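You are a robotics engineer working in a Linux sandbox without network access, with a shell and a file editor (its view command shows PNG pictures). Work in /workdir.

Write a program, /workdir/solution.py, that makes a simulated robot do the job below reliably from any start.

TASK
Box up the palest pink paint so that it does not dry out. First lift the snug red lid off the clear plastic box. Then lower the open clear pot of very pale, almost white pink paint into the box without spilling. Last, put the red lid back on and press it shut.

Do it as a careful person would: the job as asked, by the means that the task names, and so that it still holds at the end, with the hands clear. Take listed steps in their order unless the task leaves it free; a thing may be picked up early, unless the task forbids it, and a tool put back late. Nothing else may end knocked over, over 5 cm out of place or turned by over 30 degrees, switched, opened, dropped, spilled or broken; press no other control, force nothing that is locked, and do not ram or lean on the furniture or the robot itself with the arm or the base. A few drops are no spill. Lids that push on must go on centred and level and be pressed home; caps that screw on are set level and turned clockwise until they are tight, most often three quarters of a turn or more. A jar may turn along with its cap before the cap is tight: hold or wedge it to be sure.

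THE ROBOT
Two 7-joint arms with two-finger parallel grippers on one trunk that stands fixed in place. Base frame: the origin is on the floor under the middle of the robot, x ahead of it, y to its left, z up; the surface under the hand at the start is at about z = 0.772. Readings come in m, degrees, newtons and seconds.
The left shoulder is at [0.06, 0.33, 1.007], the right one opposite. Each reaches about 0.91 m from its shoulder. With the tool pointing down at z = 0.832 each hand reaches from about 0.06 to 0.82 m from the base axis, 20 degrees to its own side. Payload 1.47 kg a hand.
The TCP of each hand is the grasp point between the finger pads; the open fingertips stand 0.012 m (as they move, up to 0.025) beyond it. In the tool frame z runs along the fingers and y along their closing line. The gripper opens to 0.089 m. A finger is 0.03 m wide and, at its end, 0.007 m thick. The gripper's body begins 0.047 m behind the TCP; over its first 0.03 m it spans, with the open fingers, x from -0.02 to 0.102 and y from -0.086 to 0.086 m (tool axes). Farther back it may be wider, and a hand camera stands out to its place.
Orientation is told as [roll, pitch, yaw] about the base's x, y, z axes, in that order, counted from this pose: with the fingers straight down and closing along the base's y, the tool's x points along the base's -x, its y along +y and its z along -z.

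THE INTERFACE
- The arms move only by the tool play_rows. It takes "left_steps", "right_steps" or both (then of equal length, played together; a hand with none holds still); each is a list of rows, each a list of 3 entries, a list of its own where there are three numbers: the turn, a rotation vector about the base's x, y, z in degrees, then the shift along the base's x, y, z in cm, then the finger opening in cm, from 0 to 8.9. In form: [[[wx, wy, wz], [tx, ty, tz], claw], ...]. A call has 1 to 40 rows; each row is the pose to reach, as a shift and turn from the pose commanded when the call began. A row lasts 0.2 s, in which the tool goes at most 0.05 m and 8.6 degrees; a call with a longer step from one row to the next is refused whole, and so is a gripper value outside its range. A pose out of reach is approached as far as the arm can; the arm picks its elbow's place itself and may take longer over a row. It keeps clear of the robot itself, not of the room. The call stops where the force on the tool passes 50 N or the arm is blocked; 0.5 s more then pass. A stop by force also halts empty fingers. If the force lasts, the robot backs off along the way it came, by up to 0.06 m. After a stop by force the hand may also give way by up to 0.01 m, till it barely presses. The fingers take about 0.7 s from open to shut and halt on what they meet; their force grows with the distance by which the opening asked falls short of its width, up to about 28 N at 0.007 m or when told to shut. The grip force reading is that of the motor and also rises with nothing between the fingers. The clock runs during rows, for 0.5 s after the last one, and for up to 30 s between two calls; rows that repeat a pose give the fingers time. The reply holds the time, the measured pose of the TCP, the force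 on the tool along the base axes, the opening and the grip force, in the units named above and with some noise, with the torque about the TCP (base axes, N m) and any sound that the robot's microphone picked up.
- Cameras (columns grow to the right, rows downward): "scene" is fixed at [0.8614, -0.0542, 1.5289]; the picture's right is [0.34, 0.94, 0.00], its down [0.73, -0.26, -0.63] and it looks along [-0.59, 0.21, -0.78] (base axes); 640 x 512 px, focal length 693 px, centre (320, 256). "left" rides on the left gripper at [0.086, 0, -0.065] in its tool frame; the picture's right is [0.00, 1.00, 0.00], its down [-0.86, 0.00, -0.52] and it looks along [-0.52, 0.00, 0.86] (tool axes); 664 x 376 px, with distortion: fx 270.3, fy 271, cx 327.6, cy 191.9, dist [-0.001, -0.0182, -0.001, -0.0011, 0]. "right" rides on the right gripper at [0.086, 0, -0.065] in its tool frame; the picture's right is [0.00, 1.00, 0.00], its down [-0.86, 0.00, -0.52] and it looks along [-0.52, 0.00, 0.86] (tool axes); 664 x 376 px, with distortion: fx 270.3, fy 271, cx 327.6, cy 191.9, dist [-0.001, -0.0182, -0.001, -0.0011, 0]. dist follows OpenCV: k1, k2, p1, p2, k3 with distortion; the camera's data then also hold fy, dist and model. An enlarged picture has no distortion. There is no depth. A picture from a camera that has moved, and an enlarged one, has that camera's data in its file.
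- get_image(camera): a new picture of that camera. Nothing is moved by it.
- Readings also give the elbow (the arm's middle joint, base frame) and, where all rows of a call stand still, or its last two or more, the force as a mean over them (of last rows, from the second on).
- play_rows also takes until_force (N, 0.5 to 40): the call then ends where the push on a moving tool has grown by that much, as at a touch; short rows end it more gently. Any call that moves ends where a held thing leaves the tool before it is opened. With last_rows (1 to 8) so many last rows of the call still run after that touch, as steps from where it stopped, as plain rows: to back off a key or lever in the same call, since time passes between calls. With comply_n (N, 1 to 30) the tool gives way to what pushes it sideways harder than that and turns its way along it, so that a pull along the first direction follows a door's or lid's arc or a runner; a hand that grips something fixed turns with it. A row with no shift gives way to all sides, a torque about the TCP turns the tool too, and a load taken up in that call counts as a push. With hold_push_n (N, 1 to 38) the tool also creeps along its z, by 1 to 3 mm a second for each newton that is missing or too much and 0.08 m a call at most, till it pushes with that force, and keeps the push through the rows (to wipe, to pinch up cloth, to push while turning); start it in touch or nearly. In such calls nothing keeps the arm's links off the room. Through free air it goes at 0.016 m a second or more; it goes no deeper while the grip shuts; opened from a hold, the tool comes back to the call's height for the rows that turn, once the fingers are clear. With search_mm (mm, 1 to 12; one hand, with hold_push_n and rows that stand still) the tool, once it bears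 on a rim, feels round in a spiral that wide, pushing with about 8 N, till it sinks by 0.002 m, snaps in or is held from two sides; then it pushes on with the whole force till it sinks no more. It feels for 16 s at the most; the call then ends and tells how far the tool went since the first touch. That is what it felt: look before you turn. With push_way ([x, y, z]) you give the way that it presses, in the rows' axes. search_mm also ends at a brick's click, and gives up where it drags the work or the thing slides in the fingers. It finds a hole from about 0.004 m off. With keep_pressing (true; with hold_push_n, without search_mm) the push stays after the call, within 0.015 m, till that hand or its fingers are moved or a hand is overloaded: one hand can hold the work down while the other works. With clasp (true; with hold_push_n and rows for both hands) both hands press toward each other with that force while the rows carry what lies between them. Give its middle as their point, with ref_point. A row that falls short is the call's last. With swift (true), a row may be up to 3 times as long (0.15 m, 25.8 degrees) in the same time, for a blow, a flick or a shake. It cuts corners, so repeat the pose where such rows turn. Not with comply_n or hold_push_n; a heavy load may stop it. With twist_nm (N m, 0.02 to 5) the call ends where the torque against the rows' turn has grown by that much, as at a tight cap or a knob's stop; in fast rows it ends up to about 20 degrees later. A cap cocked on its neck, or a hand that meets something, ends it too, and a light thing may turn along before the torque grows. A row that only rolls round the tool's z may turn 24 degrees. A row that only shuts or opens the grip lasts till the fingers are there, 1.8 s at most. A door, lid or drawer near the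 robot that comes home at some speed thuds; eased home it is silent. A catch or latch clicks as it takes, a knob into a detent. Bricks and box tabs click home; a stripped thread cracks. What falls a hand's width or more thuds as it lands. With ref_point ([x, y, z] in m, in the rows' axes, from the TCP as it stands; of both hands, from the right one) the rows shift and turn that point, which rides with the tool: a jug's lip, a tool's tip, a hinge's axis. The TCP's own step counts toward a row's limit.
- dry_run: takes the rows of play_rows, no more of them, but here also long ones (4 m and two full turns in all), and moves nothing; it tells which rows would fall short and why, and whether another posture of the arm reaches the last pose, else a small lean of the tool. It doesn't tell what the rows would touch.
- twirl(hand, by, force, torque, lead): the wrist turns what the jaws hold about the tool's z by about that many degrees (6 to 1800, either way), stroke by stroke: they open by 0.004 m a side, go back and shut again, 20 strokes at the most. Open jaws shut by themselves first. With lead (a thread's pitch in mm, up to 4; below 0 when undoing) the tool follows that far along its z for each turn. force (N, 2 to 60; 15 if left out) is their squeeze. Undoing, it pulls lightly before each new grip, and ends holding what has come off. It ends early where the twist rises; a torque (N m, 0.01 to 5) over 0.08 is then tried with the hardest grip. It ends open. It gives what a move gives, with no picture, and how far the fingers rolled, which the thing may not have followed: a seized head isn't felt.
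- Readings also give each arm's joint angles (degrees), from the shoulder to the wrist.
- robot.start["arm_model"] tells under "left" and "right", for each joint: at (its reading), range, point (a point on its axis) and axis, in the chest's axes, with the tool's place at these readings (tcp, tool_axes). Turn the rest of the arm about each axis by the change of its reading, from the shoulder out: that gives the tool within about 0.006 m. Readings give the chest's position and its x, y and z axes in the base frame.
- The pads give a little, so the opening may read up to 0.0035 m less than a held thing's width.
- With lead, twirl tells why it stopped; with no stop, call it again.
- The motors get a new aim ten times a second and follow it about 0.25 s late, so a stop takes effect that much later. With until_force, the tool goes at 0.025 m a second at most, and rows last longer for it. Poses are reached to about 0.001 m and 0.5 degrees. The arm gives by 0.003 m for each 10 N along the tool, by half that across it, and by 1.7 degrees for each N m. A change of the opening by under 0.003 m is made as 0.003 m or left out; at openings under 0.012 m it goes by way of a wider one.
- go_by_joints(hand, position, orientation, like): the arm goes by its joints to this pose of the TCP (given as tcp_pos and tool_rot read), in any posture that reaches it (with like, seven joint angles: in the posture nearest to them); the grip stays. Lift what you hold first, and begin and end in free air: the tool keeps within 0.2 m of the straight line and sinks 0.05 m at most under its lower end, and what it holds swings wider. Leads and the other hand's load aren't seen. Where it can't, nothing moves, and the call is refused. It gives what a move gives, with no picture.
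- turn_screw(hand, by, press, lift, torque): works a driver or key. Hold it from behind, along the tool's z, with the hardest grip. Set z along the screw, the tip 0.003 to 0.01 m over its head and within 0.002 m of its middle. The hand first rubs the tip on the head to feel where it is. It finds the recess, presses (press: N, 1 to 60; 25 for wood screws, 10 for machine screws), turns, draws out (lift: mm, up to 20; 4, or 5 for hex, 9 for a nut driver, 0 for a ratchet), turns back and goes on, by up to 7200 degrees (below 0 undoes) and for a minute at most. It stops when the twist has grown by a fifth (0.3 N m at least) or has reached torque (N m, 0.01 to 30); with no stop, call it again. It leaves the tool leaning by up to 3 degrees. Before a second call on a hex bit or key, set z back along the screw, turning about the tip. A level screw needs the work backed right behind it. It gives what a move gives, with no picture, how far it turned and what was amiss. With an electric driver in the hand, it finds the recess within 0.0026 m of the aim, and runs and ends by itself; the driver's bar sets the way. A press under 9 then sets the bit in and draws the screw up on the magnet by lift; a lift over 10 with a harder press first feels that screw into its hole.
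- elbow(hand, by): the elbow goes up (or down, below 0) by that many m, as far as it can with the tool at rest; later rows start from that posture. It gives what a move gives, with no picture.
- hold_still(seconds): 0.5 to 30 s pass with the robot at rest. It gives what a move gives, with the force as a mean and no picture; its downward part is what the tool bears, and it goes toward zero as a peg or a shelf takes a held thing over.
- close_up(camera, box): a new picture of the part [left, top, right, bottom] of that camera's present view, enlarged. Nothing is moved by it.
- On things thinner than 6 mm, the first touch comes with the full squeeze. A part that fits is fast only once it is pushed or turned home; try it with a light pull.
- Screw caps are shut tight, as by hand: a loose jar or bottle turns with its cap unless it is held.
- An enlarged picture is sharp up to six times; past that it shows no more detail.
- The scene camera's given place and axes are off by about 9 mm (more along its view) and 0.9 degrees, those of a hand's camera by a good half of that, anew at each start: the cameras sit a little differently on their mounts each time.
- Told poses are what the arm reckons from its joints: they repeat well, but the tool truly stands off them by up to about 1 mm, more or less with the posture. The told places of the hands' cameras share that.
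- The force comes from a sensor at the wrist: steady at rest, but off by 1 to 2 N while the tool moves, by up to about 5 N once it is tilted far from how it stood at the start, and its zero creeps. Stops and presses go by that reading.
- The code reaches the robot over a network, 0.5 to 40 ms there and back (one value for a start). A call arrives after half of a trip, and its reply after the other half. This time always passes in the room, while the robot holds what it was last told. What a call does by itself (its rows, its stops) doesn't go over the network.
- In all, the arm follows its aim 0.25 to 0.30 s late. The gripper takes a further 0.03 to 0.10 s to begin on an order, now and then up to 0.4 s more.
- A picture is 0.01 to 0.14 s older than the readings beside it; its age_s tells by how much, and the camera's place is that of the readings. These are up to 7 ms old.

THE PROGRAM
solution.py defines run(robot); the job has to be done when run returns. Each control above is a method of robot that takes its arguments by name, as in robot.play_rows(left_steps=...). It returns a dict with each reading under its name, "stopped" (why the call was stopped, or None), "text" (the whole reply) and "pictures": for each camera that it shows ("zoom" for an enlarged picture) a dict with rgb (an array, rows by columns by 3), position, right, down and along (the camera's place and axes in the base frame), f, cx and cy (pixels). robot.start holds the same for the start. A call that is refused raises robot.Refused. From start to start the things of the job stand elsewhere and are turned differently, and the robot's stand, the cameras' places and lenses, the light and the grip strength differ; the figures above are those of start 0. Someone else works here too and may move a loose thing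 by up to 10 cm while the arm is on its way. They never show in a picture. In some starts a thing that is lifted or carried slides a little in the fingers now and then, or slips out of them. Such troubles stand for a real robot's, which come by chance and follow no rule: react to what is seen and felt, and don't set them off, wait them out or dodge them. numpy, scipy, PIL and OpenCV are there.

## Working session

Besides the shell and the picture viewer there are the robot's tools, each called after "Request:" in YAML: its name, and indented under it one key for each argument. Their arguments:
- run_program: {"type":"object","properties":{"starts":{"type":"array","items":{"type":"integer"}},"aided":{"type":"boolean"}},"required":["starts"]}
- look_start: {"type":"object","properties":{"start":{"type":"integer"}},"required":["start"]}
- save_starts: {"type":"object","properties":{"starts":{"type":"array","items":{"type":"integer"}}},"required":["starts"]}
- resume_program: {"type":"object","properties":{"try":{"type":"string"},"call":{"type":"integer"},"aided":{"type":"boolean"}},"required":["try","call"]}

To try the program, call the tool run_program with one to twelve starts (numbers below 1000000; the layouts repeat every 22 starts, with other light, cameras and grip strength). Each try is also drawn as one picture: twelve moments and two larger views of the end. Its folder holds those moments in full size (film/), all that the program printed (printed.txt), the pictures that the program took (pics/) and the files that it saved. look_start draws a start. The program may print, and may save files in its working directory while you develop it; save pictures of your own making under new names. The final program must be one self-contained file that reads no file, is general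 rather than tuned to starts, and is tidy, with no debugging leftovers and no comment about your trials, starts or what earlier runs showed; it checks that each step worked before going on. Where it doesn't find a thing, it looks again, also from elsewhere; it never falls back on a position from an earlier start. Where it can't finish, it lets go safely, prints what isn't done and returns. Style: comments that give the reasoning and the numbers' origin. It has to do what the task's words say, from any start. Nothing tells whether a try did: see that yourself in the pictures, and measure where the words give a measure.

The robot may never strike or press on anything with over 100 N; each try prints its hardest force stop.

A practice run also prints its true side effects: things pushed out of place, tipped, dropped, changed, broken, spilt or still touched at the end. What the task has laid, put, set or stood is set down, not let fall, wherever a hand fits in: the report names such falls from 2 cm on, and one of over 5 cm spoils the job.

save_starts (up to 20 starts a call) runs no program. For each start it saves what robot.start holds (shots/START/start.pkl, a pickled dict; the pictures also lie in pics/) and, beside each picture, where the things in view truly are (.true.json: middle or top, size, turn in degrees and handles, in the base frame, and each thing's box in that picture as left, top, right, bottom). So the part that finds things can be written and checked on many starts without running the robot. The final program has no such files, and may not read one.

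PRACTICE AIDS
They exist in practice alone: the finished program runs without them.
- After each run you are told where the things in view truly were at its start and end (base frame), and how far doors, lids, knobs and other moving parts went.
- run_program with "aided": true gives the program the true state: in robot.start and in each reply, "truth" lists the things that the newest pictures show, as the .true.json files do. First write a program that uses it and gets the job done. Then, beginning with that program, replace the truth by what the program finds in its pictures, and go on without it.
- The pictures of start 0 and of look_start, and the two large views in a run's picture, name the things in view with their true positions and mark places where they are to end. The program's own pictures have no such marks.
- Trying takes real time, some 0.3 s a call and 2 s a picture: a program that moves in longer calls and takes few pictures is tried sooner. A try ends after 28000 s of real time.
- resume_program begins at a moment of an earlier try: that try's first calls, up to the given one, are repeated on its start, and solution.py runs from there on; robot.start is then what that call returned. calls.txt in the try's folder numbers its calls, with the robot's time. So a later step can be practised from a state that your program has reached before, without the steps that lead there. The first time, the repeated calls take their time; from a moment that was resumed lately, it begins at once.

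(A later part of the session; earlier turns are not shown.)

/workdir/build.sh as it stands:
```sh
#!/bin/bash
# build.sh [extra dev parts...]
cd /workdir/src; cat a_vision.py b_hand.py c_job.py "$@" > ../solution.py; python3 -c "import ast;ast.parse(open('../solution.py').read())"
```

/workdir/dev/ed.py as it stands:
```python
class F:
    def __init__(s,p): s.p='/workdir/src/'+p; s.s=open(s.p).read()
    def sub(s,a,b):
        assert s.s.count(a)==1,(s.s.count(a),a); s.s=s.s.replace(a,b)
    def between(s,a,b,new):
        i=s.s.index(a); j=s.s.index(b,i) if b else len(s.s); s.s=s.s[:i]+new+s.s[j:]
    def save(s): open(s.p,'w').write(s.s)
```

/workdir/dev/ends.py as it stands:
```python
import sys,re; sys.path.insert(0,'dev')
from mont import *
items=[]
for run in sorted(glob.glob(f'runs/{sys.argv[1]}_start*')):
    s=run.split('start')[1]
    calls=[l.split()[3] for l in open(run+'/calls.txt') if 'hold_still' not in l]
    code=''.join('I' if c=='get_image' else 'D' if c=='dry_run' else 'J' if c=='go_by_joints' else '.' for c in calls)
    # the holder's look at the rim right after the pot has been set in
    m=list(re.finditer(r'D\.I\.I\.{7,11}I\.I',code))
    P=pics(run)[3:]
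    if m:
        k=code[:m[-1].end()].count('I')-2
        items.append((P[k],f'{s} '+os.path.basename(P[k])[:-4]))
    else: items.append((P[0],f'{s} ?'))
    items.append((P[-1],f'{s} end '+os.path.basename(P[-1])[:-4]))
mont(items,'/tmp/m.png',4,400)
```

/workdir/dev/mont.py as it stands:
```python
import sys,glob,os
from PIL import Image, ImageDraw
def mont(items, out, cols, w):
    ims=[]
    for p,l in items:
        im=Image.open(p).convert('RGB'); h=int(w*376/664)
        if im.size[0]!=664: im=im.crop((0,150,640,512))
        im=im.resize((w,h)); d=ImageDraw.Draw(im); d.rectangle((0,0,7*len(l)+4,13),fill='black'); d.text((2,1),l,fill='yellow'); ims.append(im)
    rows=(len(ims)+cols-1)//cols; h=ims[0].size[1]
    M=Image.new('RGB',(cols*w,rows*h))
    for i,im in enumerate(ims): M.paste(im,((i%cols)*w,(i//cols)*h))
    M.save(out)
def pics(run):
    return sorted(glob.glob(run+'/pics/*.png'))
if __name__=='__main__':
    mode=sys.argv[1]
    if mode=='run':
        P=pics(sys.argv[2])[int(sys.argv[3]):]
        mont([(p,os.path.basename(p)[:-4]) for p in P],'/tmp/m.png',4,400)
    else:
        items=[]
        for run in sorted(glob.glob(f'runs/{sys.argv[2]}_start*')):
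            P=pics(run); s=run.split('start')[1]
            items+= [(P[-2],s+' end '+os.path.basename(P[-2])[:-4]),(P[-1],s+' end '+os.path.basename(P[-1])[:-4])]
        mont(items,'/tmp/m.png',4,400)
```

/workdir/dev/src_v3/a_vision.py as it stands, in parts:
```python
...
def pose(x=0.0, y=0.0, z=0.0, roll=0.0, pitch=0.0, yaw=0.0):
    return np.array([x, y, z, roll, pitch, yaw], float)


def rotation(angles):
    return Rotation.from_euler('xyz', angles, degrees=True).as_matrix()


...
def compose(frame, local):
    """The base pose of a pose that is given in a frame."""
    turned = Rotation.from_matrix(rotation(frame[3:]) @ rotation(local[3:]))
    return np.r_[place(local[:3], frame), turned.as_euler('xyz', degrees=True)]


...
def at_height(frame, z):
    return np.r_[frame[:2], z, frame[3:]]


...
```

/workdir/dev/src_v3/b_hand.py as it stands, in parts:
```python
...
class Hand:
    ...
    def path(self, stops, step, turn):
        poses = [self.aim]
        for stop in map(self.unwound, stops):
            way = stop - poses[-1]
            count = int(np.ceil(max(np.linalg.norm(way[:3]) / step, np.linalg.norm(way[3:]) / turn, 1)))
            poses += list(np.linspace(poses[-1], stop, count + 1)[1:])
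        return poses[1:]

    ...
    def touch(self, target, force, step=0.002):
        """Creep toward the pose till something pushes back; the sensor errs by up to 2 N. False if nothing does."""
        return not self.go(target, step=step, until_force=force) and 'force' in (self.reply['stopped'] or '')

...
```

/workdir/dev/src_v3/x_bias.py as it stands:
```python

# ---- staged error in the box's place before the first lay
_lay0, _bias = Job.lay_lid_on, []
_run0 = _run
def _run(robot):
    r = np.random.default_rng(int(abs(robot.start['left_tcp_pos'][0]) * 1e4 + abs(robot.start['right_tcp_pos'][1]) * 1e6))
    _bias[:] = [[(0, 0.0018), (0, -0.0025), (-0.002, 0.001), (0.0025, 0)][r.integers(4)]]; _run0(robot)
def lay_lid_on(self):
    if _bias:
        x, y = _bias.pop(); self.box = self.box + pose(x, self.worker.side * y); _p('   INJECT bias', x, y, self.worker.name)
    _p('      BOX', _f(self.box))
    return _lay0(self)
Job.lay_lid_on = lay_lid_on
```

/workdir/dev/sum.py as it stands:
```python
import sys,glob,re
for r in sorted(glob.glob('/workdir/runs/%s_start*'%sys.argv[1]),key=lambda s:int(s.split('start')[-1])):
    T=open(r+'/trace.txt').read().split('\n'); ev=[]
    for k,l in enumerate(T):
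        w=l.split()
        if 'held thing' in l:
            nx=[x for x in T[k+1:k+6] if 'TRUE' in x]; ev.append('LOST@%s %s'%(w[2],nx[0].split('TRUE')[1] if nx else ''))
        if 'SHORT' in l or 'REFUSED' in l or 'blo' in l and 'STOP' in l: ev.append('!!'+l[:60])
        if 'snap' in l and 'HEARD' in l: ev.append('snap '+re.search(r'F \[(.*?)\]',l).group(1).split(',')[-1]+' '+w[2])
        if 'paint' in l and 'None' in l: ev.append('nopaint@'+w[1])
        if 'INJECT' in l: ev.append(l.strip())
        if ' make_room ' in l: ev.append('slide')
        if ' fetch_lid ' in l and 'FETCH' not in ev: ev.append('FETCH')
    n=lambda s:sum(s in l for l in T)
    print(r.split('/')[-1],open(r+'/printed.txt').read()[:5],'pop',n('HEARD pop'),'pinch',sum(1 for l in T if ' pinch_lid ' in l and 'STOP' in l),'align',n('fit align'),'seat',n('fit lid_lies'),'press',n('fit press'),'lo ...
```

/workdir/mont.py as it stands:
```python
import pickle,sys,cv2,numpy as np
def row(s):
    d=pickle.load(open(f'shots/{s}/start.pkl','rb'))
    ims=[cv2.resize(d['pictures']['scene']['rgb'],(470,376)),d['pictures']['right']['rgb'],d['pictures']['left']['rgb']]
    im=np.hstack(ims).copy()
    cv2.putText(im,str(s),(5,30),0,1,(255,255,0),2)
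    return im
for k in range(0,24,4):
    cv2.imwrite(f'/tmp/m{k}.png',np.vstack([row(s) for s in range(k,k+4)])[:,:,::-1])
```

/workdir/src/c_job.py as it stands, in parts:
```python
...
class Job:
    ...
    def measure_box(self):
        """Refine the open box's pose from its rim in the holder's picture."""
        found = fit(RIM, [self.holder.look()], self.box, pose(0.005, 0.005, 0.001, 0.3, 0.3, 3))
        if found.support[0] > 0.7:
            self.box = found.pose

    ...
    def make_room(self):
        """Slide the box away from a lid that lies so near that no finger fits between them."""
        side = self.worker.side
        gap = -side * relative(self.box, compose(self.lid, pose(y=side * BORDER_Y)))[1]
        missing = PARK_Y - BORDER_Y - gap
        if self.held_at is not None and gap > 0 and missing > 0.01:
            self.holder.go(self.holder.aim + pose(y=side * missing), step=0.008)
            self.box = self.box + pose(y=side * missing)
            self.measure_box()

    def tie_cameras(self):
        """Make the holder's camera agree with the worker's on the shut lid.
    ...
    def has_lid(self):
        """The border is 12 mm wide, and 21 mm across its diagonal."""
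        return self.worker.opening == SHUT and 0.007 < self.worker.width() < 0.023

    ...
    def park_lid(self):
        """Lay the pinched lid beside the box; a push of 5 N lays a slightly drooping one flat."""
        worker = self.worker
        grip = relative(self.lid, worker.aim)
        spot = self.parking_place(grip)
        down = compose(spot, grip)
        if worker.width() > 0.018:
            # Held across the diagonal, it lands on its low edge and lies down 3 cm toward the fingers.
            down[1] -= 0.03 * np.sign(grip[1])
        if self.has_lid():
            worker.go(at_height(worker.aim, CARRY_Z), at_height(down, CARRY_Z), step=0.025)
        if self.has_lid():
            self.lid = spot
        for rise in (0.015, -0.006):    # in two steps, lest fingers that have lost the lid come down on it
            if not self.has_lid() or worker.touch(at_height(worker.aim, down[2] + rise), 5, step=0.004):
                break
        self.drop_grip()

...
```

Request:
resume_program:
  try: "066_start4415"
  call: 63

```text
start 4415: the program ran to its end; ended at 93 s after 0 calls; force stops 0; side effects: lid box is still touched; lid box/cap is still touched; picture: runs/071_start4415/film.png
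truly, at the start (base frame, m): odds box middle [0.48, 0.0, 0.802], turned 0.0 degrees; pot of pale pink paint middle [0.507, 0.123, 0.799], turned 113.0 degrees; lid middle [0.48, 0.0, 0.831], turned 0.0 degrees; rinse jar middle [0.71, -0.295, 0.822], turned -90.0 degrees; pot of violet paint middle [0.727, -0.045, 0.799], turned -143.0 degrees; pot of violet paint middle [0.808, -0.133, 0.799], turned 28.0 degrees
truly, at the end (base frame, m): odds box middle [0.481, 0.0, 0.802], turned 0.0 degrees; pot of pale pink paint middle [0.507, 0.123, 0.799], turned 113.0 degrees; lid middle [0.48, -0.136, 0.786], turned 0.0 degrees; pot of violet paint middle [0.727, -0.045, 0.799], turned -143.0 degrees; pot of violet paint middle [0.721, 0.119, 0.799], turned -139.0 degrees; pot of purple paint middle [0.803, -0.042, 0.799], turned -141.0 degrees; pot of violet paint middle [0.808, -0.133, 0.799], turned 28.0 degrees; pot of violet paint middle [0.781, 0.061, 0.799], turned -125.0 degrees; pot lid middle [0.781, 0.061, 0.822], turned -125.0 degrees; pot of violet paint middle [0.781, 0.062, 0.855], turned -121.0 degrees; pot of violet paint middle [0.798, 0.136, 0.799], turned -137.0 degrees; pot lid middle [0.87, -0.177, 0.822], turned 28.0 degrees; pot of pink paint middle [0.87, -0.177, 0.799], turned 28.0 degrees; pot of pink paint middle [0.87, -0.177, 0.855], turned -134.0 degrees; pot of purple paint middle [0.885, -0.101, 0.799], turned -140.0 degrees; pot lid middle [0.862, 0.069, 0.822], turned -112.0 degrees
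time_s: 93.2
left_tcp_pos: [0.45, -0.0927, 0.8127]
left_tool_rot: [0.2, 3.6, -179.5]
left_ft_force: [0.4, -0.2, 0.3]
left_wrist_torque: [0.01, 0.09, 0.02]
left_gripper_width: 0.012
left_grasp_force: 28.0
left_joint angles: [26.7, 31.5, 24.1, 104.3, -20.9, 45.9, 62.4]
left_elbow: [0.223, 0.2239, 1.232]
right_tcp_pos: [0.4217, -0.001, 0.7997]
right_tool_rot: [0.1, 68.0, 179.7]
right_ft_force: [-0.1, -0.4, -0.1]
right_wrist_torque: [0.0, 0.03, 0.06]
right_gripper_width: 0.0788
right_grasp_force: 27.3
right_joint angles: [56.6, 22.6, 5.9, 138.8, -109.4, 62.5, 160.0]
right_elbow: [0.144, -0.1929, 1.258]
left joints allow a turn about the tool's z of: [260.0, -140.0]
chest position: [0.0, -0.0001, 1.007]
chest axes: [[1.0, 0.0, 0.0], [0.0, 1.0, 0.0], [0.0, 0.0, 1.0]]
stopped in row 6 (left hand): the force on the tool changed by as much as was asked; the commanded pose now lies on the row's li
```

```bash
cd /workdir; ./build.sh; md5sum solution.py
```

```text
ae4438da521989c6af17e50ef9944dd2  solution.py
```

```bash
cd /workdir; cp -r src dev/src_v4; python3 - <<'E'
import sys; sys.path.insert(0,'dev')
from ed import F
f=F('c_job.py')
f.sub("""        for rise in (0.015, -0.006):    # in two steps, lest fingers that have lost the lid come down on it
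            if not self.has_lid() or worker.touch(at_height(worker.aim, down[2] + rise), 5, step=0.004):
""","""        # In two parts, lest fingers that have lost the lid come down on it; the last slowly, as a stop acts late.
        for rise, step in ((0.015, 0.004), (-0.006, 0.002)):
            if not self.has_lid() or worker.touch(at_height(worker.aim, down[2] + rise), 5, step=step):
""")
f.save()
E
awk 'length>120' src/c_job.py; ./build.sh z_dev.py x_bias.py
```

```text
(no output)
```

Request:
run_program:
  starts: [3,10,18,20]
  aided: true

```text
start 3: the program ran to its end; ended at 228 s after 199 calls; force stops 0; side effects: none; picture: runs/072_start3/film.png
truly, at the start (base frame, m): odds box middle [0.58, 0.0, 0.802], turned 0.0 degrees; pot of pale pink paint middle [0.635, -0.114, 0.799], turned -95.0 degrees; lid middle [0.58, 0.0, 0.831], turned 0.0 degrees
truly, at the end (base frame, m): odds box middle [0.581, -0.001, 0.802], turned 0.0 degrees; pot of pale pink paint middle [0.592, -0.001, 0.803], turned -96.0 degrees; lid middle [0.581, -0.001, 0.831], turned 0.0 degrees; pot of violet paint middle [0.827, -0.045, 0.799], turned -143.0 degrees; rinse jar middle [0.81, -0.295, 0.822], turned -90.0 degrees; pot of violet paint middle [0.821, 0.119, 0.799], turned -139.0 degrees; pot of violet paint middle [0.881, 0.062, 0.855], turned -121.0 degrees; pot lid middle [0.881, 0.061, 0.822], turned -125.0 degrees; canvas middle [0.835, -0.45, 0.78], turned -88.0 degrees; pot of violet paint middle [0.881, 0.061, 0.799], turned -125.0 degrees
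Done: the pot is in the box and the lid is shut.
t 228.3

start 10: the program ran to its end; ended at 205 s after 167 calls; force stops 0; side effects: none; picture: runs/072_start10/film.png
truly, at the start (base frame, m): odds box middle [0.48, 0.0, 0.802], turned 0.0 degrees; pot of pale pink paint middle [0.584, 0.161, 0.799], turned -112.0 degrees; lid middle [0.48, 0.0, 0.831], turned 0.0 degrees
truly, at the end (base frame, m): odds box middle [0.481, 0.0, 0.802], turned 0.0 degrees; pot of pale pink paint middle [0.492, 0.0, 0.803], turned -113.0 degrees; lid middle [0.481, 0.0, 0.831], turned 0.0 degrees; finished canvas middle [0.52, 0.43, 0.756], turned -99.0 degrees; pot of cobalt paint middle [0.681, 0.436, 0.775], turned -131.0 degrees; pot of cobalt paint middle [0.767, 0.351, 0.775], turned -141.0 degrees; pot of violet paint middle [0.727, -0.045, 0.799], turned -143.0 degrees; pot of cobalt paint middle [0.763, 0.437, 0.775], turned -109.0 degrees; pot of violet paint middle [0.721, 0.119, 0.799], turned -139.0 degrees; cup of sky blue paint middle [0.749, 0.533, 0.775], turned -126.0 degrees; pot of violet paint middle [0.781, 0.062, 0.855], turned -121.0 degrees; pot lid middle [0.781, 0.061, 0.822], turned -125.0 degrees; pot of violet paint middle [0.781, 0.061, 0.799], turned -125.0 degrees; sheet of paper middle [0.5, 0.69, 0.748], its own corners [[0.421, 0.791, 0.748], [0.432, 0.581, 0.749], [0.58, 0.589, 0.748], [0.569, 0.799, 0.748]], 100% lying open
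Done: the pot is in the box and the lid is shut.
t 205.2

start 18: the program ran to its end; ended at 445 s after 452 calls; force stops 0; side effects: none; picture: runs/072_start18/film.png
truly, at the start (base frame, m): odds box middle [0.48, 0.0, 0.802], turned 0.0 degrees; pot of pale pink paint middle [0.59, 0.168, 0.799], turned -154.0 degrees; lid middle [0.48, 0.0, 0.831], turned 0.0 degrees
truly, at the end (base frame, m): odds box middle [0.482, 0.002, 0.802], turned -1.0 degrees; lid middle [0.482, -0.001, 0.838], turned -1.0 degrees; finished canvas middle [0.52, 0.43, 0.756], turned -99.0 degrees; pot of cobalt paint middle [0.681, 0.436, 0.775], turned -131.0 degrees; pot of cobalt paint middle [0.767, 0.351, 0.775], turned -141.0 degrees; pot of violet paint middle [0.727, -0.045, 0.799], turned -143.0 degrees; pot of cobalt paint middle [0.763, 0.437, 0.775], turned -109.0 degrees; pot of violet paint middle [0.721, 0.119, 0.799], turned -139.0 degrees; cup of sky blue paint middle [0.749, 0.533, 0.775], turned -126.0 degrees; pot of violet paint middle [0.781, 0.062, 0.855], turned -121.0 degrees; pot lid middle [0.781, 0.061, 0.822], turned -125.0 degrees; pot of violet paint middle [0.781, 0.061, 0.799], turned -125.0 degrees; sheet of paper middle [0.5, 0.69, 0.748], its own corners [[0.421, 0.791, 0.748], [0.432, 0.581, 0.749], [0.58, 0.589, 0.748], [0.569, 0.799, 0.748]], 100% lying open
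Stopped: the lid would not snap shut. Not done: put the lid on and press it shut.
t 445.4

start 20: the program ran to its end; ended at 212 s after 178 calls; force stops 0; side effects: none; picture: runs/072_start20/film.png
truly, at the start (base frame, m): odds box middle [0.58, 0.05, 0.802], turned 0.0 degrees; pot of pale pink paint middle [0.723, -0.071, 0.799], turned -159.0 degrees; lid middle [0.58, 0.05, 0.831], turned 0.0 degrees
truly, at the end (base frame, m): odds box middle [0.581, 0.049, 0.802], turned 0.0 degrees; lid middle [0.581, 0.049, 0.831], turned 0.0 degrees; pot of violet paint middle [0.827, 0.005, 0.799], turned -143.0 degrees; pot of violet paint middle [0.821, 0.169, 0.799], turned -139.0 degrees; rinse jar middle [0.81, -0.245, 0.822], turned -90.0 degrees; canvas middle [0.835, -0.4, 0.78], turned -88.0 degrees; pot of violet paint middle [0.881, 0.112, 0.855], turned -121.0 degrees; pot lid middle [0.881, 0.111, 0.822], turned -125.0 degrees; pot of violet paint middle [0.881, 0.111, 0.799], turned -125.0 degrees
Done: the pot is in the box and the lid is shut.
t 211.7
```

```bash
cd /workdir; ./build.sh; md5sum solution.py; N=$(ls runs | tail -1 | cut -c1-3); python3 dev/sum.py $N; for r in runs/${N}_*; do echo $r; grep -h "BOX\|fit lid_lies" $r/trace.txt | sed 's/.*vs guess/  seat/' | cut -c1-90; grep -h " park_lid .*STOP" $r/trace.txt | cut -c1-110; done
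```

```text
22041831182d02f2a5ae870745138b60  solution.py
072_start3 Done: pop 1 pinch 4 align 6 seat 3 press 1 locate 5 ['INJECT bias 0.0025 0 right', 'snap  26.0 press_lid']
072_start10 Done: pop 1 pinch 3 align 4 seat 2 press 1 locate 4 ['INJECT bias 0 0.0018 left', 'snap  22.5 press_lid']
072_start18 Stopp pop 1 pinch 11 align 28 seat 10 press 0 locate 12 ['INJECT bias 0 -0.0025 left', 'LOST@align_lid  lid [0.485, 0.022, 0.839] yaw -1.0 tilt 13']
072_start20 Done: pop 1 pinch 3 align 6 seat 2 press 1 locate 4 ['INJECT bias 0.0025 0 right', 'snap  18.3 press_lid']
runs/072_start10
      BOX [481.0 1.7 830.9 -0.1 0.0 -0.1]
  seat [0.2 0.9 4.4 -9.0 0.1 -0.3] [0.91 0.96] 
      BOX [481.0 1.3 830.9 -0.1 0.0 -0.1]
  seat [-0.4 -1.6 -0.8 0.4 0.1 0.0] [0.91 0.95] 
 63  91.8 park_lid l [450.2 -92.5 813.1 0.2 3.2 179.9] F [-0.3, 0.3, 0.6] w 0.012 STOP stopped in row 11 (left
runs/072_start18
      BOX [481.8 -0.9 831.4 -0.2 0.1 -1.3]
  seat [0.3 -2.5 4.5 10.1 0.0 -0.2] [0.88 0.81] 
      BOX [481.8 -0.9 831.4 -0.2 0.1 -1.3]
  seat [-0.2 -2.3 4.5 9.7 -0.0 -0.0] [0.89 0.79] 
      BOX [481.8 -0.9 831.4 -0.2 0.1 -1.3]
  seat [-0.3 -2.2 4.4 9.7 -0.0 -0.0] [0.91 0.85] 
      BOX [481.8 -0.9 831.4 -0.2 0.1 -1.3]
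  seat [-1.3 -0.3 5.5 7.0 -3.1 -0.3] [0.89 0.93] 
      BOX [482.0 -0.6 831.4 -0.2 0.1 -1.3]
  seat [0.0 -2.0 4.6 9.6 -0.0 -0.1] [0.9  0.68] 
      BOX [482.0 -0.6 831.4 -0.2 0.1 -1.3]
  seat [-0.3 -2.1 4.5 9.5 -0.0 -0.3] [0.88 0.81] 
      BOX [482.0 -0.6 831.4 -0.2 0.1 -1.3]
  seat [-0.1 -2.7 4.3 9.8 0.0 0.2] [0.89 0.76] 
      BOX [482.0 -0.6 831.4 -0.2 0.1 -1.3]
  seat [1.2 -1.1 7.3 10.3 2.4 0.4] [0.9 0.7] 
      BOX [482.0 -0.6 831.4 -0.2 0.1 -1.3]
  seat [2.9 19.1 2.8 -7.6 2.8 -0.4] [0.44 0.55] 
      BOX [482.0 -0.6 831.4 -0.2 0.1 -1.3]
  seat [0.3 -1.2 4.8 10.4 -0.3 0.1] [0.76 0.58] 
 63  93.6 park_lid l [450.3 -91.3 813.1 0.1 3.2 178.6] F [0.0, -0.1, 0.9] w 0.012 STOP stopped in row 11 (left
runs/072_start20
      BOX [581.9 51.5 831.9 -0.3 0.1 0.4]
  seat [-0.7 -0.4 3.5 0.4 4.4 0.4] [0.9 0.9] 
      BOX [580.0 51.7 831.9 -0.3 0.1 0.4]
  seat [-1.0 -0.8 -0.8 0.5 0.1 0.1] [0.89 0.98] 
 63  94.1 park_lid r [547.8 144.1 812.6 -0.2 3.3 -179.8] F [0.1, 0.0, 0.8] w 0.012 STOP stopped in row 11 (rig
runs/072_start3
      BOX [582.2 -1.0 830.9 -0.2 0.1 0.3]
  seat [0.8 -0.2 3.5 0.0 4.3 -0.0] [0.79 0.88] 
      BOX [581.8 -1.0 830.9 -0.2 0.1 0.3]
  seat [0.4 -0.6 3.5 0.3 4.3 -0.2] [0.86 0.93] 
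      BOX [581.0 -1.0 830.9 -0.2 0.1 0.3]
  seat [-1.3 0.1 -0.7 0.0 -0.0 -0.2] [0.83 0.97] 
 63  89.3 park_lid r [547.9 91.8 812.8 -0.3 3.1 -179.7] F [-0.2, 0.2, 0.7] w 0.012 STOP stopped in row 11 (rig
```

```bash
cd /workdir; python3 - <<'E'
import sys; sys.path.insert(0,'dev')
from ed import F
f=F('c_job.py')
f.between("            # Its high side has caught on the rim","            return False\n        return error[2] < 0.0038",
"""            # Its high side has caught on the rim, so the next go aims further that way. The step is half of
            # the lid's play of 1 mm, so that it still fits if the aim was right and only the arm missed it.
            uphill = -rotation(error[3:])[:2, 2]
            self.box = compose(self.box, pose(*(0.0005 * uphill / np.linalg.norm(uphill))))
""")
f.save()
E
diff dev/src_v3/c_job.py src/c_job.py; awk 'length>120' src/c_job.py; ./build.sh z_dev.py x_bias.py
```

```text
313,314c313,315
<         for rise in (0.015, -0.006):    # in two steps, lest fingers that have lost the lid come down on it
<             if not self.has_lid() or worker.touch(at_height(worker.aim, down[2] + rise), 5, step=0.004):
---
>         # In two parts, lest fingers that have lost the lid come down on it; the last slowly, as a stop acts late.
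>         for rise, step in ((0.015, 0.004), (-0.006, 0.002)):
>             if not self.has_lid() or worker.touch(at_height(worker.aim, down[2] + rise), 5, step=step):
366c367,368
<             seen_grip = relative(found.pose, worker.measured())
---
>             # The arm misses its aim by up to 1 mm and half a degree, partly by chance; half of that is allowed for.
>             seen_grip = relative(found.pose, (worker.measured() + worker.aim) / 2)
370d371
<             # The arm itself misses its aim by up to 1 mm and half a degree.
399c400,401
<             # Its high side has caught on the rim, so the next go aims further that way, by the lid's play of 1 mm.
---
>             # Its high side has caught on the rim, so the next go aims further that way. The step is half of
>             # the lid's play of 1 mm, so that it still fits if the aim was right and only the arm missed it.
401c403
<             self.box = compose(self.box, pose(*(0.001 * uphill / np.linalg.norm(uphill))))
---
>             self.box = compose(self.box, pose(*(0.0005 * uphill / np.linalg.norm(uphill))))
```

Request:
run_program:
  starts: [18,3]
  aided: true

```text
start 18: the program ran to its end; ended at 307 s after 290 calls; force stops 0; side effects: none; picture: runs/073_start18/film.png
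truly, at the start (base frame, m): odds box middle [0.48, 0.0, 0.802], turned 0.0 degrees; pot of pale pink paint middle [0.59, 0.168, 0.799], turned -154.0 degrees; lid middle [0.48, 0.0, 0.831], turned 0.0 degrees
truly, at the end (base frame, m): odds box middle [0.481, 0.001, 0.802], turned 0.0 degrees; lid middle [0.481, 0.001, 0.831], turned -1.0 degrees; finished canvas middle [0.52, 0.43, 0.756], turned -99.0 degrees; pot of cobalt paint middle [0.681, 0.436, 0.775], turned -131.0 degrees; pot of cobalt paint middle [0.767, 0.351, 0.775], turned -141.0 degrees; pot of violet paint middle [0.727, -0.045, 0.799], turned -143.0 degrees; pot of cobalt paint middle [0.763, 0.437, 0.775], turned -109.0 degrees; pot of violet paint middle [0.721, 0.119, 0.799], turned -139.0 degrees; cup of sky blue paint middle [0.749, 0.533, 0.775], turned -126.0 degrees; pot of violet paint middle [0.781, 0.062, 0.855], turned -121.0 degrees; pot lid middle [0.781, 0.061, 0.822], turned -125.0 degrees; pot of violet paint middle [0.781, 0.061, 0.799], turned -125.0 degrees; sheet of paper middle [0.5, 0.69, 0.748], its own corners [[0.421, 0.791, 0.748], [0.432, 0.581, 0.749], [0.58, 0.589, 0.748], [0.569, 0.799, 0.748]], 100% lying open
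Done: the pot is in the box and the lid is shut.
t 306.7

start 3: the program ran to its end; ended at 377 s after 369 calls; force stops 0; side effects: none; picture: runs/073_start3/film.png
truly, at the start (base frame, m): odds box middle [0.58, 0.0, 0.802], turned 0.0 degrees; pot of pale pink paint middle [0.635, -0.114, 0.799], turned -95.0 degrees; lid middle [0.58, 0.0, 0.831], turned 0.0 degrees
truly, at the end (base frame, m): odds box middle [0.58, 0.0, 0.802], turned 0.0 degrees; pot of pale pink paint middle [0.592, -0.003, 0.803], turned -96.0 degrees; lid middle [0.58, 0.0, 0.831], turned 0.0 degrees; pot of violet paint middle [0.827, -0.045, 0.799], turned -143.0 degrees; rinse jar middle [0.81, -0.295, 0.822], turned -90.0 degrees; pot of violet paint middle [0.821, 0.119, 0.799], turned -139.0 degrees; pot of violet paint middle [0.881, 0.062, 0.855], turned -121.0 degrees; pot lid middle [0.881, 0.061, 0.822], turned -125.0 degrees; canvas middle [0.835, -0.45, 0.78], turned -88.0 degrees; pot of violet paint middle [0.881, 0.061, 0.799], turned -125.0 degrees
Done: the pot is in the box and the lid is shut.
t 377.4
```

```bash
cd /workdir; ./build.sh; md5sum solution.py; N=$(ls runs | tail -1 | cut -c1-3); python3 dev/sum.py $N; for r in runs/${N}_*; do echo $r; grep -h "BOX\|fit lid_lies" $r/trace.txt | sed 's/.*vs guess/  seat/' | cut -c1-70; done
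```

```text
a5a1ef06409049f9dd02faa1dad21307  solution.py
073_start3 Done: pop 1 pinch 10 align 16 seat 7 press 1 locate 11 ['INJECT bias 0.0025 0 right', 'snap  26.4 press_lid']
073_start18 Done: pop 1 pinch 7 align 12 seat 5 press 1 locate 8 ['INJECT bias 0 -0.0025 left', 'snap  30.5 press_lid']
runs/073_start18
      BOX [482.0 -1.9 831.1 -0.2 0.2 -0.7]
  seat [0.7 -2.2 7.3 10.8 2.3 0.4] [0.89 0.79] 
      BOX [481.9 -1.4 831.1 -0.2 0.2 -0.7]
  seat [-0.4 -2.0 4.5 9.7 -0.1 0.0] [0.86 0.74] 
      BOX [481.9 -0.9 831.1 -0.2 0.2 -0.7]
  seat [0.4 2.0 2.7 -2.6 2.8 -0.6] [0.83 0.76] 
      BOX [481.5 -1.2 831.1 -0.2 0.2 -0.7]
  seat [-0.7 -2.3 7.3 10.4 -2.3 -0.6] [0.86 0.79] 
      BOX [481.7 -0.8 831.1 -0.2 0.2 -0.7]
  seat [0.0 1.6 -0.6 0.4 -0.0 -0.1] [0.92 0.76] 
runs/073_start3
      BOX [581.6 -0.9 831.2 -0.3 0.1 0.4]
  seat [1.8 1.7 7.5 -6.4 5.3 -0.1] [0.73 0.9 ] 
      BOX [581.3 -1.2 831.2 -0.3 0.1 0.4]
  seat [0.3 -4.1 7.2 10.3 2.4 0.2] [0.92 0.84] 
      BOX [581.3 -1.2 831.2 -0.3 0.1 0.4]
  seat [-0.7 0.5 3.4 1.5 3.4 0.6] [0.82 0.93] 
      BOX [580.9 -1.0 831.2 -0.3 0.1 0.4]
  seat [1.6 -1.5 7.5 6.7 5.4 0.3] [0.86 0.77] 
      BOX [580.5 -0.7 831.2 -0.3 0.1 0.4]
  seat [0.3 -0.3 3.5 0.7 4.4 -0.1] [0.79 0.85] 
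      BOX [580.1 -0.6 831.2 -0.3 0.1 0.4]
  seat [-0.3 -0.7 2.7 3.1 2.9 0.2] [0.77 0.88] 
      BOX [579.7 -0.2 831.2 -0.3 0.1 0.4]
  seat [-0.5 -0.0 -1.0 0.6 0.0 0.0] [0.88 0.96] 
```

```bash
cd /workdir; python3 - <<'E'
import sys; sys.path.insert(0,'dev')
from ed import F
f=F('c_job.py')
f.sub("""        self.measure_box()
        for _ in range(10):
""","""        self.measure_box()
        for _ in range(15):
""")
f.save()
E
./build.sh; cp solution.py dev/final_v5.py; md5sum solution.py; wc -l solution.py; awk 'length>120' solution.py; grep -n "open(\|truth\|pickle\|INJECT\|_p(" solution.py; grep -n "print(" solution.py
```

```text
cf170689d3aecb64b77c4660b5c50ed1  solution.py
973 solution.py
970:        print('Done: the pot is in the box and the lid is shut.')
972:        print(f'Stopped: {reason}. Not done: {"; ".join(name for name, _ in steps)}.')
```

Request:
run_program:
  starts: [5500,5501,5503,5505,5506,5510,5513,5514,5515,5518,5520]

```text
start 5500: the program ran to its end; ended at 179 s after 135 calls; force stops 0; side effects: none; picture: runs/074_start5500/film.png
truly, at the start (base frame, m): odds box middle [0.48, 0.05, 0.802], turned 0.0 degrees; pot of pale pink paint middle [0.59, 0.218, 0.799], turned 125.0 degrees; lid middle [0.48, 0.05, 0.831], turned 0.0 degrees; rinse jar middle [0.71, -0.245, 0.822], turned -90.0 degrees
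truly, at the end (base frame, m): odds box middle [0.48, 0.049, 0.802], turned 0.0 degrees; lid middle [0.48, 0.049, 0.831], turned 0.0 degrees; finished canvas middle [0.52, 0.48, 0.756], turned -99.0 degrees; pot of cobalt paint middle [0.681, 0.486, 0.775], turned -131.0 degrees; pot of violet paint middle [0.721, 0.169, 0.799], turned -139.0 degrees; pot of cobalt paint middle [0.767, 0.401, 0.775], turned -141.0 degrees; pot of violet paint middle [0.727, 0.005, 0.799], turned -143.0 degrees; pot of cobalt paint middle [0.763, 0.487, 0.775], turned -109.0 degrees; pot of violet paint middle [0.781, 0.112, 0.855], turned -121.0 degrees; pot of violet paint middle [0.798, 0.186, 0.799], turned -137.0 degrees; cup of sky blue paint middle [0.749, 0.583, 0.775], turned -126.0 degrees; pot lid middle [0.781, 0.111, 0.822], turned -125.0 degrees; pot of violet paint middle [0.781, 0.111, 0.799], turned -125.0 degrees
Done: the pot is in the box and the lid is shut.

start 5501: the program ran to its end; ended at 185 s after 141 calls; force stops 0; side effects: none; picture: runs/074_start5501/film.png
truly, at the start (base frame, m): odds box middle [0.53, -0.05, 0.802], turned 0.0 degrees; pot of pale pink paint middle [0.661, -0.171, 0.799], turned -147.0 degrees; lid middle [0.53, -0.05, 0.831], turned 0.0 degrees; rinse jar middle [0.76, -0.345, 0.822], turned -90.0 degrees
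truly, at the end (base frame, m): odds box middle [0.53, -0.05, 0.802], turned 0.0 degrees; lid middle [0.53, -0.05, 0.831], turned 0.0 degrees; rinse jar middle [0.76, -0.345, 0.822], turned -90.0 degrees; pot of violet paint middle [0.777, -0.095, 0.799], turned -143.0 degrees; pot of violet paint middle [0.771, 0.069, 0.799], turned -139.0 degrees; canvas middle [0.785, -0.5, 0.78], turned -88.0 degrees; pot of violet paint middle [0.831, 0.012, 0.855], turned -121.0 degrees; pot lid middle [0.831, 0.011, 0.822], turned -125.0 degrees; pot of violet paint middle [0.831, 0.011, 0.799], turned -125.0 degrees
Done: the pot is in the box and the lid is shut.

start 5503: the program ran to its end; ended at 180 s after 136 calls; force stops 0; side effects: none; picture: runs/074_start5503/film.png
truly, at the start (base frame, m): odds box middle [0.58, 0.0, 0.802], turned 0.0 degrees; pot of pale pink paint middle [0.635, -0.114, 0.799], turned -95.0 degrees; lid middle [0.58, 0.0, 0.831], turned 0.0 degrees
truly, at the end (base frame, m): odds box middle [0.581, 0.0, 0.802], turned 0.0 degrees; lid middle [0.581, 0.0, 0.831], turned 0.0 degrees; pot of violet paint middle [0.827, -0.045, 0.799], turned -143.0 degrees; rinse jar middle [0.81, -0.295, 0.822], turned -90.0 degrees; pot of violet paint middle [0.821, 0.119, 0.799], turned -139.0 degrees; pot of violet paint middle [0.881, 0.062, 0.855], turned -121.0 degrees; pot lid middle [0.881, 0.061, 0.822], turned -125.0 degrees; canvas middle [0.835, -0.45, 0.78], turned -88.0 degrees; pot of violet paint middle [0.881, 0.061, 0.799], turned -125.0 degrees
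Done: the pot is in the box and the lid is shut.

start 5505: the program ran to its end; ended at 179 s after 141 calls; force stops 0; side effects: none; picture: runs/074_start5505/film.png
truly, at the start (base frame, m): odds box middle [0.53, 0.0, 0.802], turned 0.0 degrees; pot of pale pink paint middle [0.67, -0.013, 0.799], turned 1.0 degrees; lid middle [0.53, 0.0, 0.831], turned 0.0 degrees; finished canvas middle [0.57, 0.43, 0.756], turned -99.0 degrees; pot of violet paint middle [0.771, 0.119, 0.799], turned -139.0 degrees
truly, at the end (base frame, m): odds box middle [0.531, 0.0, 0.802], turned 0.0 degrees; lid middle [0.531, 0.0, 0.831], turned 1.0 degrees; rinse jar middle [0.76, -0.295, 0.822], turned -90.0 degrees; pot of violet paint middle [0.777, -0.045, 0.799], turned -143.0 degrees; canvas middle [0.785, -0.45, 0.78], turned -88.0 degrees; pot of violet paint middle [0.771, 0.119, 0.799], turned -139.0 degrees; pot of violet paint middle [0.831, 0.062, 0.855], turned -121.0 degrees; pot lid middle [0.831, 0.061, 0.822], turned -125.0 degrees; pot of violet paint middle [0.831, 0.061, 0.799], turned -125.0 degrees
Done: the pot is in the box and the lid is shut.

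start 5506: the program ran to its end; ended at 176 s after 135 calls; force stops 0; side effects: none; picture: runs/074_start5506/film.png
truly, at the start (base frame, m): odds box middle [0.48, -0.05, 0.802], turned 0.0 degrees; pot of pale pink paint middle [0.558, 0.06, 0.799], turned 139.0 degrees; lid middle [0.48, -0.05, 0.831], turned 0.0 degrees
truly, at the end (base frame, m): odds box middle [0.48, -0.05, 0.802], turned 0.0 degrees; lid middle [0.48, -0.05, 0.831], turned 0.0 degrees; finished canvas middle [0.52, 0.38, 0.756], turned -99.0 degrees; pot of cobalt paint middle [0.681, 0.386, 0.775], turned -131.0 degrees; pot of cobalt paint middle [0.763, 0.387, 0.775], turned -109.0 degrees; pot of violet paint middle [0.727, -0.095, 0.799], turned -143.0 degrees; pot of cobalt paint middle [0.767, 0.302, 0.775], turned -141.0 degrees; cup of sky blue paint middle [0.749, 0.483, 0.775], turned -126.0 degrees; pot of violet paint middle [0.721, 0.069, 0.799], turned -139.0 degrees; sheet of paper middle [0.5, 0.64, 0.748], its own corners [[0.421, 0.741, 0.748], [0.432, 0.531, 0.749], [0.579, 0.539, 0.748], [0.568, 0.749, 0.748]], 100% lying open; pot of violet paint middle [0.781, 0.012, 0.855], turned -121.0 degrees; pot lid middle [0.781, 0.011, 0.822], turned -125.0 degrees; cup of sky blue paint middle [0.808, 0.569, 0.831], turned -121.0 degrees; pot of violet paint middle [0.781, 0.011, 0.799], turned -125.0 degrees; cup of sky blue paint middle [0.824, 0.473, 0.775], turned -124.0 degrees; cup lid middle [0.808, 0.568, 0.801], turned 49.0 degrees
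Done: the pot is in the box and the lid is shut.

start 5510: the program ran to its end; ended at 179 s after 135 calls; force stops 0; side effects: none; picture: runs/074_start5510/film.png
truly, at the start (base frame, m): odds box middle [0.48, 0.0, 0.802], turned 0.0 degrees; pot of pale pink paint middle [0.584, 0.161, 0.799], turned -112.0 degrees; lid middle [0.48, 0.0, 0.831], turned 0.0 degrees
truly, at the end (base frame, m): odds box middle [0.481, -0.001, 0.802], turned 0.0 degrees; pot of pale pink paint middle [0.495, 0.0, 0.803], turned -112.0 degrees; lid middle [0.481, -0.001, 0.831], turned 0.0 degrees; finished canvas middle [0.52, 0.43, 0.756], turned -99.0 degrees; pot of cobalt paint middle [0.681, 0.436, 0.775], turned -131.0 degrees; pot of cobalt paint middle [0.767, 0.351, 0.775], turned -141.0 degrees; pot of violet paint middle [0.727, -0.045, 0.799], turned -143.0 degrees; pot of cobalt paint middle [0.763, 0.437, 0.775], turned -109.0 degrees; pot of violet paint middle [0.721, 0.119, 0.799], turned -139.0 degrees; cup of sky blue paint middle [0.749, 0.533, 0.775], turned -126.0 degrees; pot of violet paint middle [0.781, 0.062, 0.855], turned -121.0 degrees; pot lid middle [0.781, 0.061, 0.822], turned -125.0 degrees; pot of violet paint middle [0.781, 0.061, 0.799], turned -125.0 degrees; sheet of paper middle [0.5, 0.69, 0.748], its own corners [[0.421, 0.791, 0.748], [0.432, 0.581, 0.749], [0.58, 0.589, 0.748], [0.569, 0.799, 0.748]], 100% lying open
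Done: the pot is in the box and the lid is shut.

start 5513: the program ran to its end; ended at 228 s after 197 calls; force stops 0; side effects: none; picture: runs/074_start5513/film.png
truly, at the start (base frame, m): odds box middle [0.53, -0.05, 0.802], turned 0.0 degrees; pot of pale pink paint middle [0.561, 0.062, 0.799], turned -92.0 degrees; lid middle [0.53, -0.05, 0.831], turned 0.0 degrees; finished canvas middle [0.57, 0.38, 0.756], turned -99.0 degrees; pot of violet paint middle [0.771, 0.069, 0.799], turned -139.0 degrees
truly, at the end (base frame, m): odds box middle [0.53, -0.05, 0.802], turned 0.0 degrees; lid middle [0.53, -0.05, 0.831], turned 0.0 degrees; finished canvas middle [0.57, 0.38, 0.756], turned -99.0 degrees; pot of cobalt paint middle [0.731, 0.386, 0.775], turned -131.0 degrees; pot of violet paint middle [0.777, -0.095, 0.799], turned -143.0 degrees; pot of violet paint middle [0.771, 0.069, 0.799], turned -139.0 degrees; sheet of paper middle [0.55, 0.64, 0.748], its own corners [[0.471, 0.741, 0.748], [0.482, 0.531, 0.749], [0.63, 0.539, 0.748], [0.619, 0.749, 0.748]], 100% lying open; pot of cobalt paint middle [0.813, 0.387, 0.775], turned -109.0 degrees; cup of sky blue paint middle [0.799, 0.483, 0.775], turned -126.0 degrees; pot of cobalt paint middle [0.817, 0.301, 0.775], turned -141.0 degrees; pot of violet paint middle [0.831, 0.012, 0.855], turned -121.0 degrees; pot lid middle [0.831, 0.011, 0.822], turned -125.0 degrees; pot of violet paint middle [0.831, 0.011, 0.799], turned -125.0 degrees
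Done: the pot is in the box and the lid is shut.

start 5514: the program ran to its end; ended at 248 s after 211 calls; force stops 0; side effects: none; picture: runs/074_start5514/film.png
truly, at the start (base frame, m): odds box middle [0.53, 0.05, 0.802], turned 0.0 degrees; pot of pale pink paint middle [0.635, -0.057, 0.799], turned 77.0 degrees; lid middle [0.53, 0.05, 0.831], turned 0.0 degrees; rinse jar middle [0.76, -0.245, 0.822], turned -90.0 degrees
truly, at the end (base frame, m): odds box middle [0.53, 0.049, 0.802], turned 0.0 degrees; lid middle [0.53, 0.049, 0.831], turned 0.0 degrees; rinse jar middle [0.76, -0.245, 0.822], turned -90.0 degrees; pot of violet paint middle [0.777, 0.005, 0.799], turned -143.0 degrees; canvas middle [0.785, -0.4, 0.78], turned -88.0 degrees; pot of violet paint middle [0.771, 0.169, 0.799], turned -139.0 degrees; pot of violet paint middle [0.831, 0.112, 0.855], turned -121.0 degrees; pot lid middle [0.831, 0.111, 0.822], turned -125.0 degrees; pot of violet paint middle [0.831, 0.111, 0.799], turned -125.0 degrees; canvas middle [0.785, -0.58, 0.78], turned -93.0 degrees
Done: the pot is in the box and the lid is shut.

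start 5515: the program ran to its end; ended at 203 s after 163 calls; force stops 0; side effects: none; picture: runs/074_start5515/film.png
truly, at the start (base frame, m): odds box middle [0.48, 0.0, 0.802], turned 0.0 degrees; pot of pale pink paint middle [0.507, 0.123, 0.799], turned 113.0 degrees; lid middle [0.48, 0.0, 0.831], turned 0.0 degrees
truly, at the end (base frame, m): odds box middle [0.48, 0.002, 0.802], turned 0.0 degrees; lid middle [0.48, 0.002, 0.831], turned 0.0 degrees; finished canvas middle [0.52, 0.43, 0.756], turned -99.0 degrees; pot of cobalt paint middle [0.681, 0.436, 0.775], turned -131.0 degrees; pot of cobalt paint middle [0.767, 0.351, 0.775], turned -141.0 degrees; pot of cobalt paint middle [0.763, 0.437, 0.775], turned -109.0 degrees; pot of violet paint middle [0.727, -0.045, 0.799], turned -143.0 degrees; pot of violet paint middle [0.721, 0.119, 0.799], turned -139.0 degrees; cup of sky blue paint middle [0.749, 0.533, 0.775], turned -126.0 degrees; pot of violet paint middle [0.781, 0.062, 0.855], turned -121.0 degrees; pot lid middle [0.781, 0.061, 0.822], turned -125.0 degrees; pot of violet paint middle [0.781, 0.061, 0.799], turned -125.0 degrees; sheet of paper middle [0.5, 0.69, 0.748], its own corners [[0.421, 0.791, 0.748], [0.432, 0.581, 0.749], [0.58, 0.589, 0.748], [0.569, 0.799, 0.748]], 100% lying open
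Done: the pot is in the box and the lid is shut.

start 5518: the program ran to its end; ended at 179 s after 136 calls; force stops 0; side effects: none; picture: runs/074_start5518/film.png
truly, at the start (base frame, m): odds box middle [0.48, 0.0, 0.802], turned 0.0 degrees; pot of pale pink paint middle [0.59, 0.168, 0.799], turned -154.0 degrees; lid middle [0.48, 0.0, 0.831], turned 0.0 degrees; finished canvas middle [0.52, 0.43, 0.756], turned -99.0 degrees; pot of violet paint middle [0.721, 0.119, 0.799], turned -139.0 degrees
truly, at the end (base frame, m): odds box middle [0.481, 0.0, 0.802], turned 0.0 degrees; lid middle [0.481, 0.0, 0.831], turned 0.0 degrees; finished canvas middle [0.52, 0.43, 0.756], turned -99.0 degrees; pot of cobalt paint middle [0.681, 0.436, 0.775], turned -131.0 degrees; pot of cobalt paint middle [0.767, 0.352, 0.775], turned -141.0 degrees; pot of violet paint middle [0.727, -0.045, 0.799], turned -143.0 degrees; pot of cobalt paint middle [0.763, 0.437, 0.775], turned -109.0 degrees; pot of violet paint middle [0.721, 0.119, 0.799], turned -139.0 degrees; cup of sky blue paint middle [0.749, 0.533, 0.775], turned -126.0 degrees; pot of violet paint middle [0.781, 0.062, 0.855], turned -121.0 degrees; pot lid middle [0.781, 0.061, 0.822], turned -125.0 degrees; pot of violet paint middle [0.781, 0.061, 0.799], turned -125.0 degrees; sheet of paper middle [0.5, 0.69, 0.748], its own corners [[0.421, 0.791, 0.748], [0.432, 0.581, 0.749], [0.579, 0.589, 0.748], [0.568, 0.799, 0.748]], 100% lying open
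Done: the pot is in the box and the lid is shut.

start 5520: the program ran to its end; ended at 243 s after 209 calls; force stops 0; side effects: none; picture: runs/074_start5520/film.png
truly, at the start (base frame, m): odds box middle [0.58, 0.05, 0.802], turned 0.0 degrees; pot of pale pink paint middle [0.723, -0.071, 0.799], turned -159.0 degrees; lid middle [0.58, 0.05, 0.831], turned 0.0 degrees
truly, at the end (base frame, m): odds box middle [0.58, 0.05, 0.802], turned 0.0 degrees; pot of pale pink paint middle [0.593, 0.049, 0.803], turned -70.0 degrees; lid middle [0.58, 0.05, 0.831], turned 0.0 degrees; pot of violet paint middle [0.827, 0.005, 0.799], turned -143.0 degrees; pot of violet paint middle [0.821, 0.169, 0.799], turned -139.0 degrees; rinse jar middle [0.81, -0.245, 0.822], turned -90.0 degrees; pot of violet paint middle [0.881, 0.112, 0.855], turned -121.0 degrees; canvas middle [0.835, -0.4, 0.78], turned -88.0 degrees; pot lid middle [0.881, 0.111, 0.822], turned -125.0 degrees; pot of violet paint middle [0.881, 0.111, 0.799], turned -125.0 degrees
Done: the pot is in the box and the lid is shut.
```

```bash
cd /workdir; N=$(ls runs | tail -1 | cut -c1-3); echo $N; python3 dev/ends.py $N; for r in runs/${N}_*; do echo -n "${r##*start} "; awk '{c=$4; if(c=="hold_still")next; printf "%s", c=="get_image"?"I":c=="dry_run"?"D":c=="go_by_joints"?"J":"."} END{print ""}' $r/calls.txt | cut -c30-; done
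```

```text
074
5500 .IID.I.................IID.I.I........I.ID.I.........II.II...II.......II.J...
5501 .IID.I.................IID.I.I........I.ID.I.........II.II.II...II........II.J...
5503 .IID.I.................IID.I.I.......I.ID.I.........II.II...II.........II.J...
5505 .IID.I.................IID.I.I........I.ID.I.........II.II.II...II........II.J...
5506 .IID.I.................IID.I.I.......I.ID.I.........II.II...II........II.J...
5510 .IID.I.................IID.I.I........I.ID.I.........II.II...II.......II.J...
5513 .IID.I.................IID.I.I.......I.ID.I..........II.ID.I.........II.II.II...II.ID.I.........II.II.II...II.......II.J...
5514 .IID.I.................IID.I.I.......I.ID.I..........II.I.ID.I...........II.I.I.ID.I..........II.I.ID.I.........II.II...II........II.J...
5515 .IID.I.................IID.I.I.......I.ID.I..........II.I.ID.I.........II.II.II...II.......II.J...
5518 .IID.I.................IID.I.I........I.ID.I.........II.II...II........II.J...
5520 .IID.I.................IID..II.I.IDD.I.I........I.ID.I.........II.II...II.ID.I..........II.ID.I.........II.II.II...II.........II.J...
```

```bash
cd /workdir; md5sum solution.py dev/final_v5.py runs/074_start5520/solution.py; python3 dev/ends.py 074; python3 - <<'E'
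import sys; sys.path.insert(0,'dev')
from mont import *
items=[]
def add(s,cam,lo):
    for p in pics(f'runs/074_start{s}'):
        n,c=os.path.basename(p)[:-4].split('_')
        if int(n)>=lo and c==cam: items.append((p,f'{s} {n}_{c}'))
add(5513,'right',110); add(5514,'left',110); add(5515,'right',110); add(5520,'left',60)
print(len(items)); mont(items,'/tmp/m2.png',7,220)
E
```

```text
cf170689d3aecb64b77c4660b5c50ed1  solution.py
cf170689d3aecb64b77c4660b5c50ed1  dev/final_v5.py
cf170689d3aecb64b77c4660b5c50ed1  runs/074_start5520/solution.py
39
```

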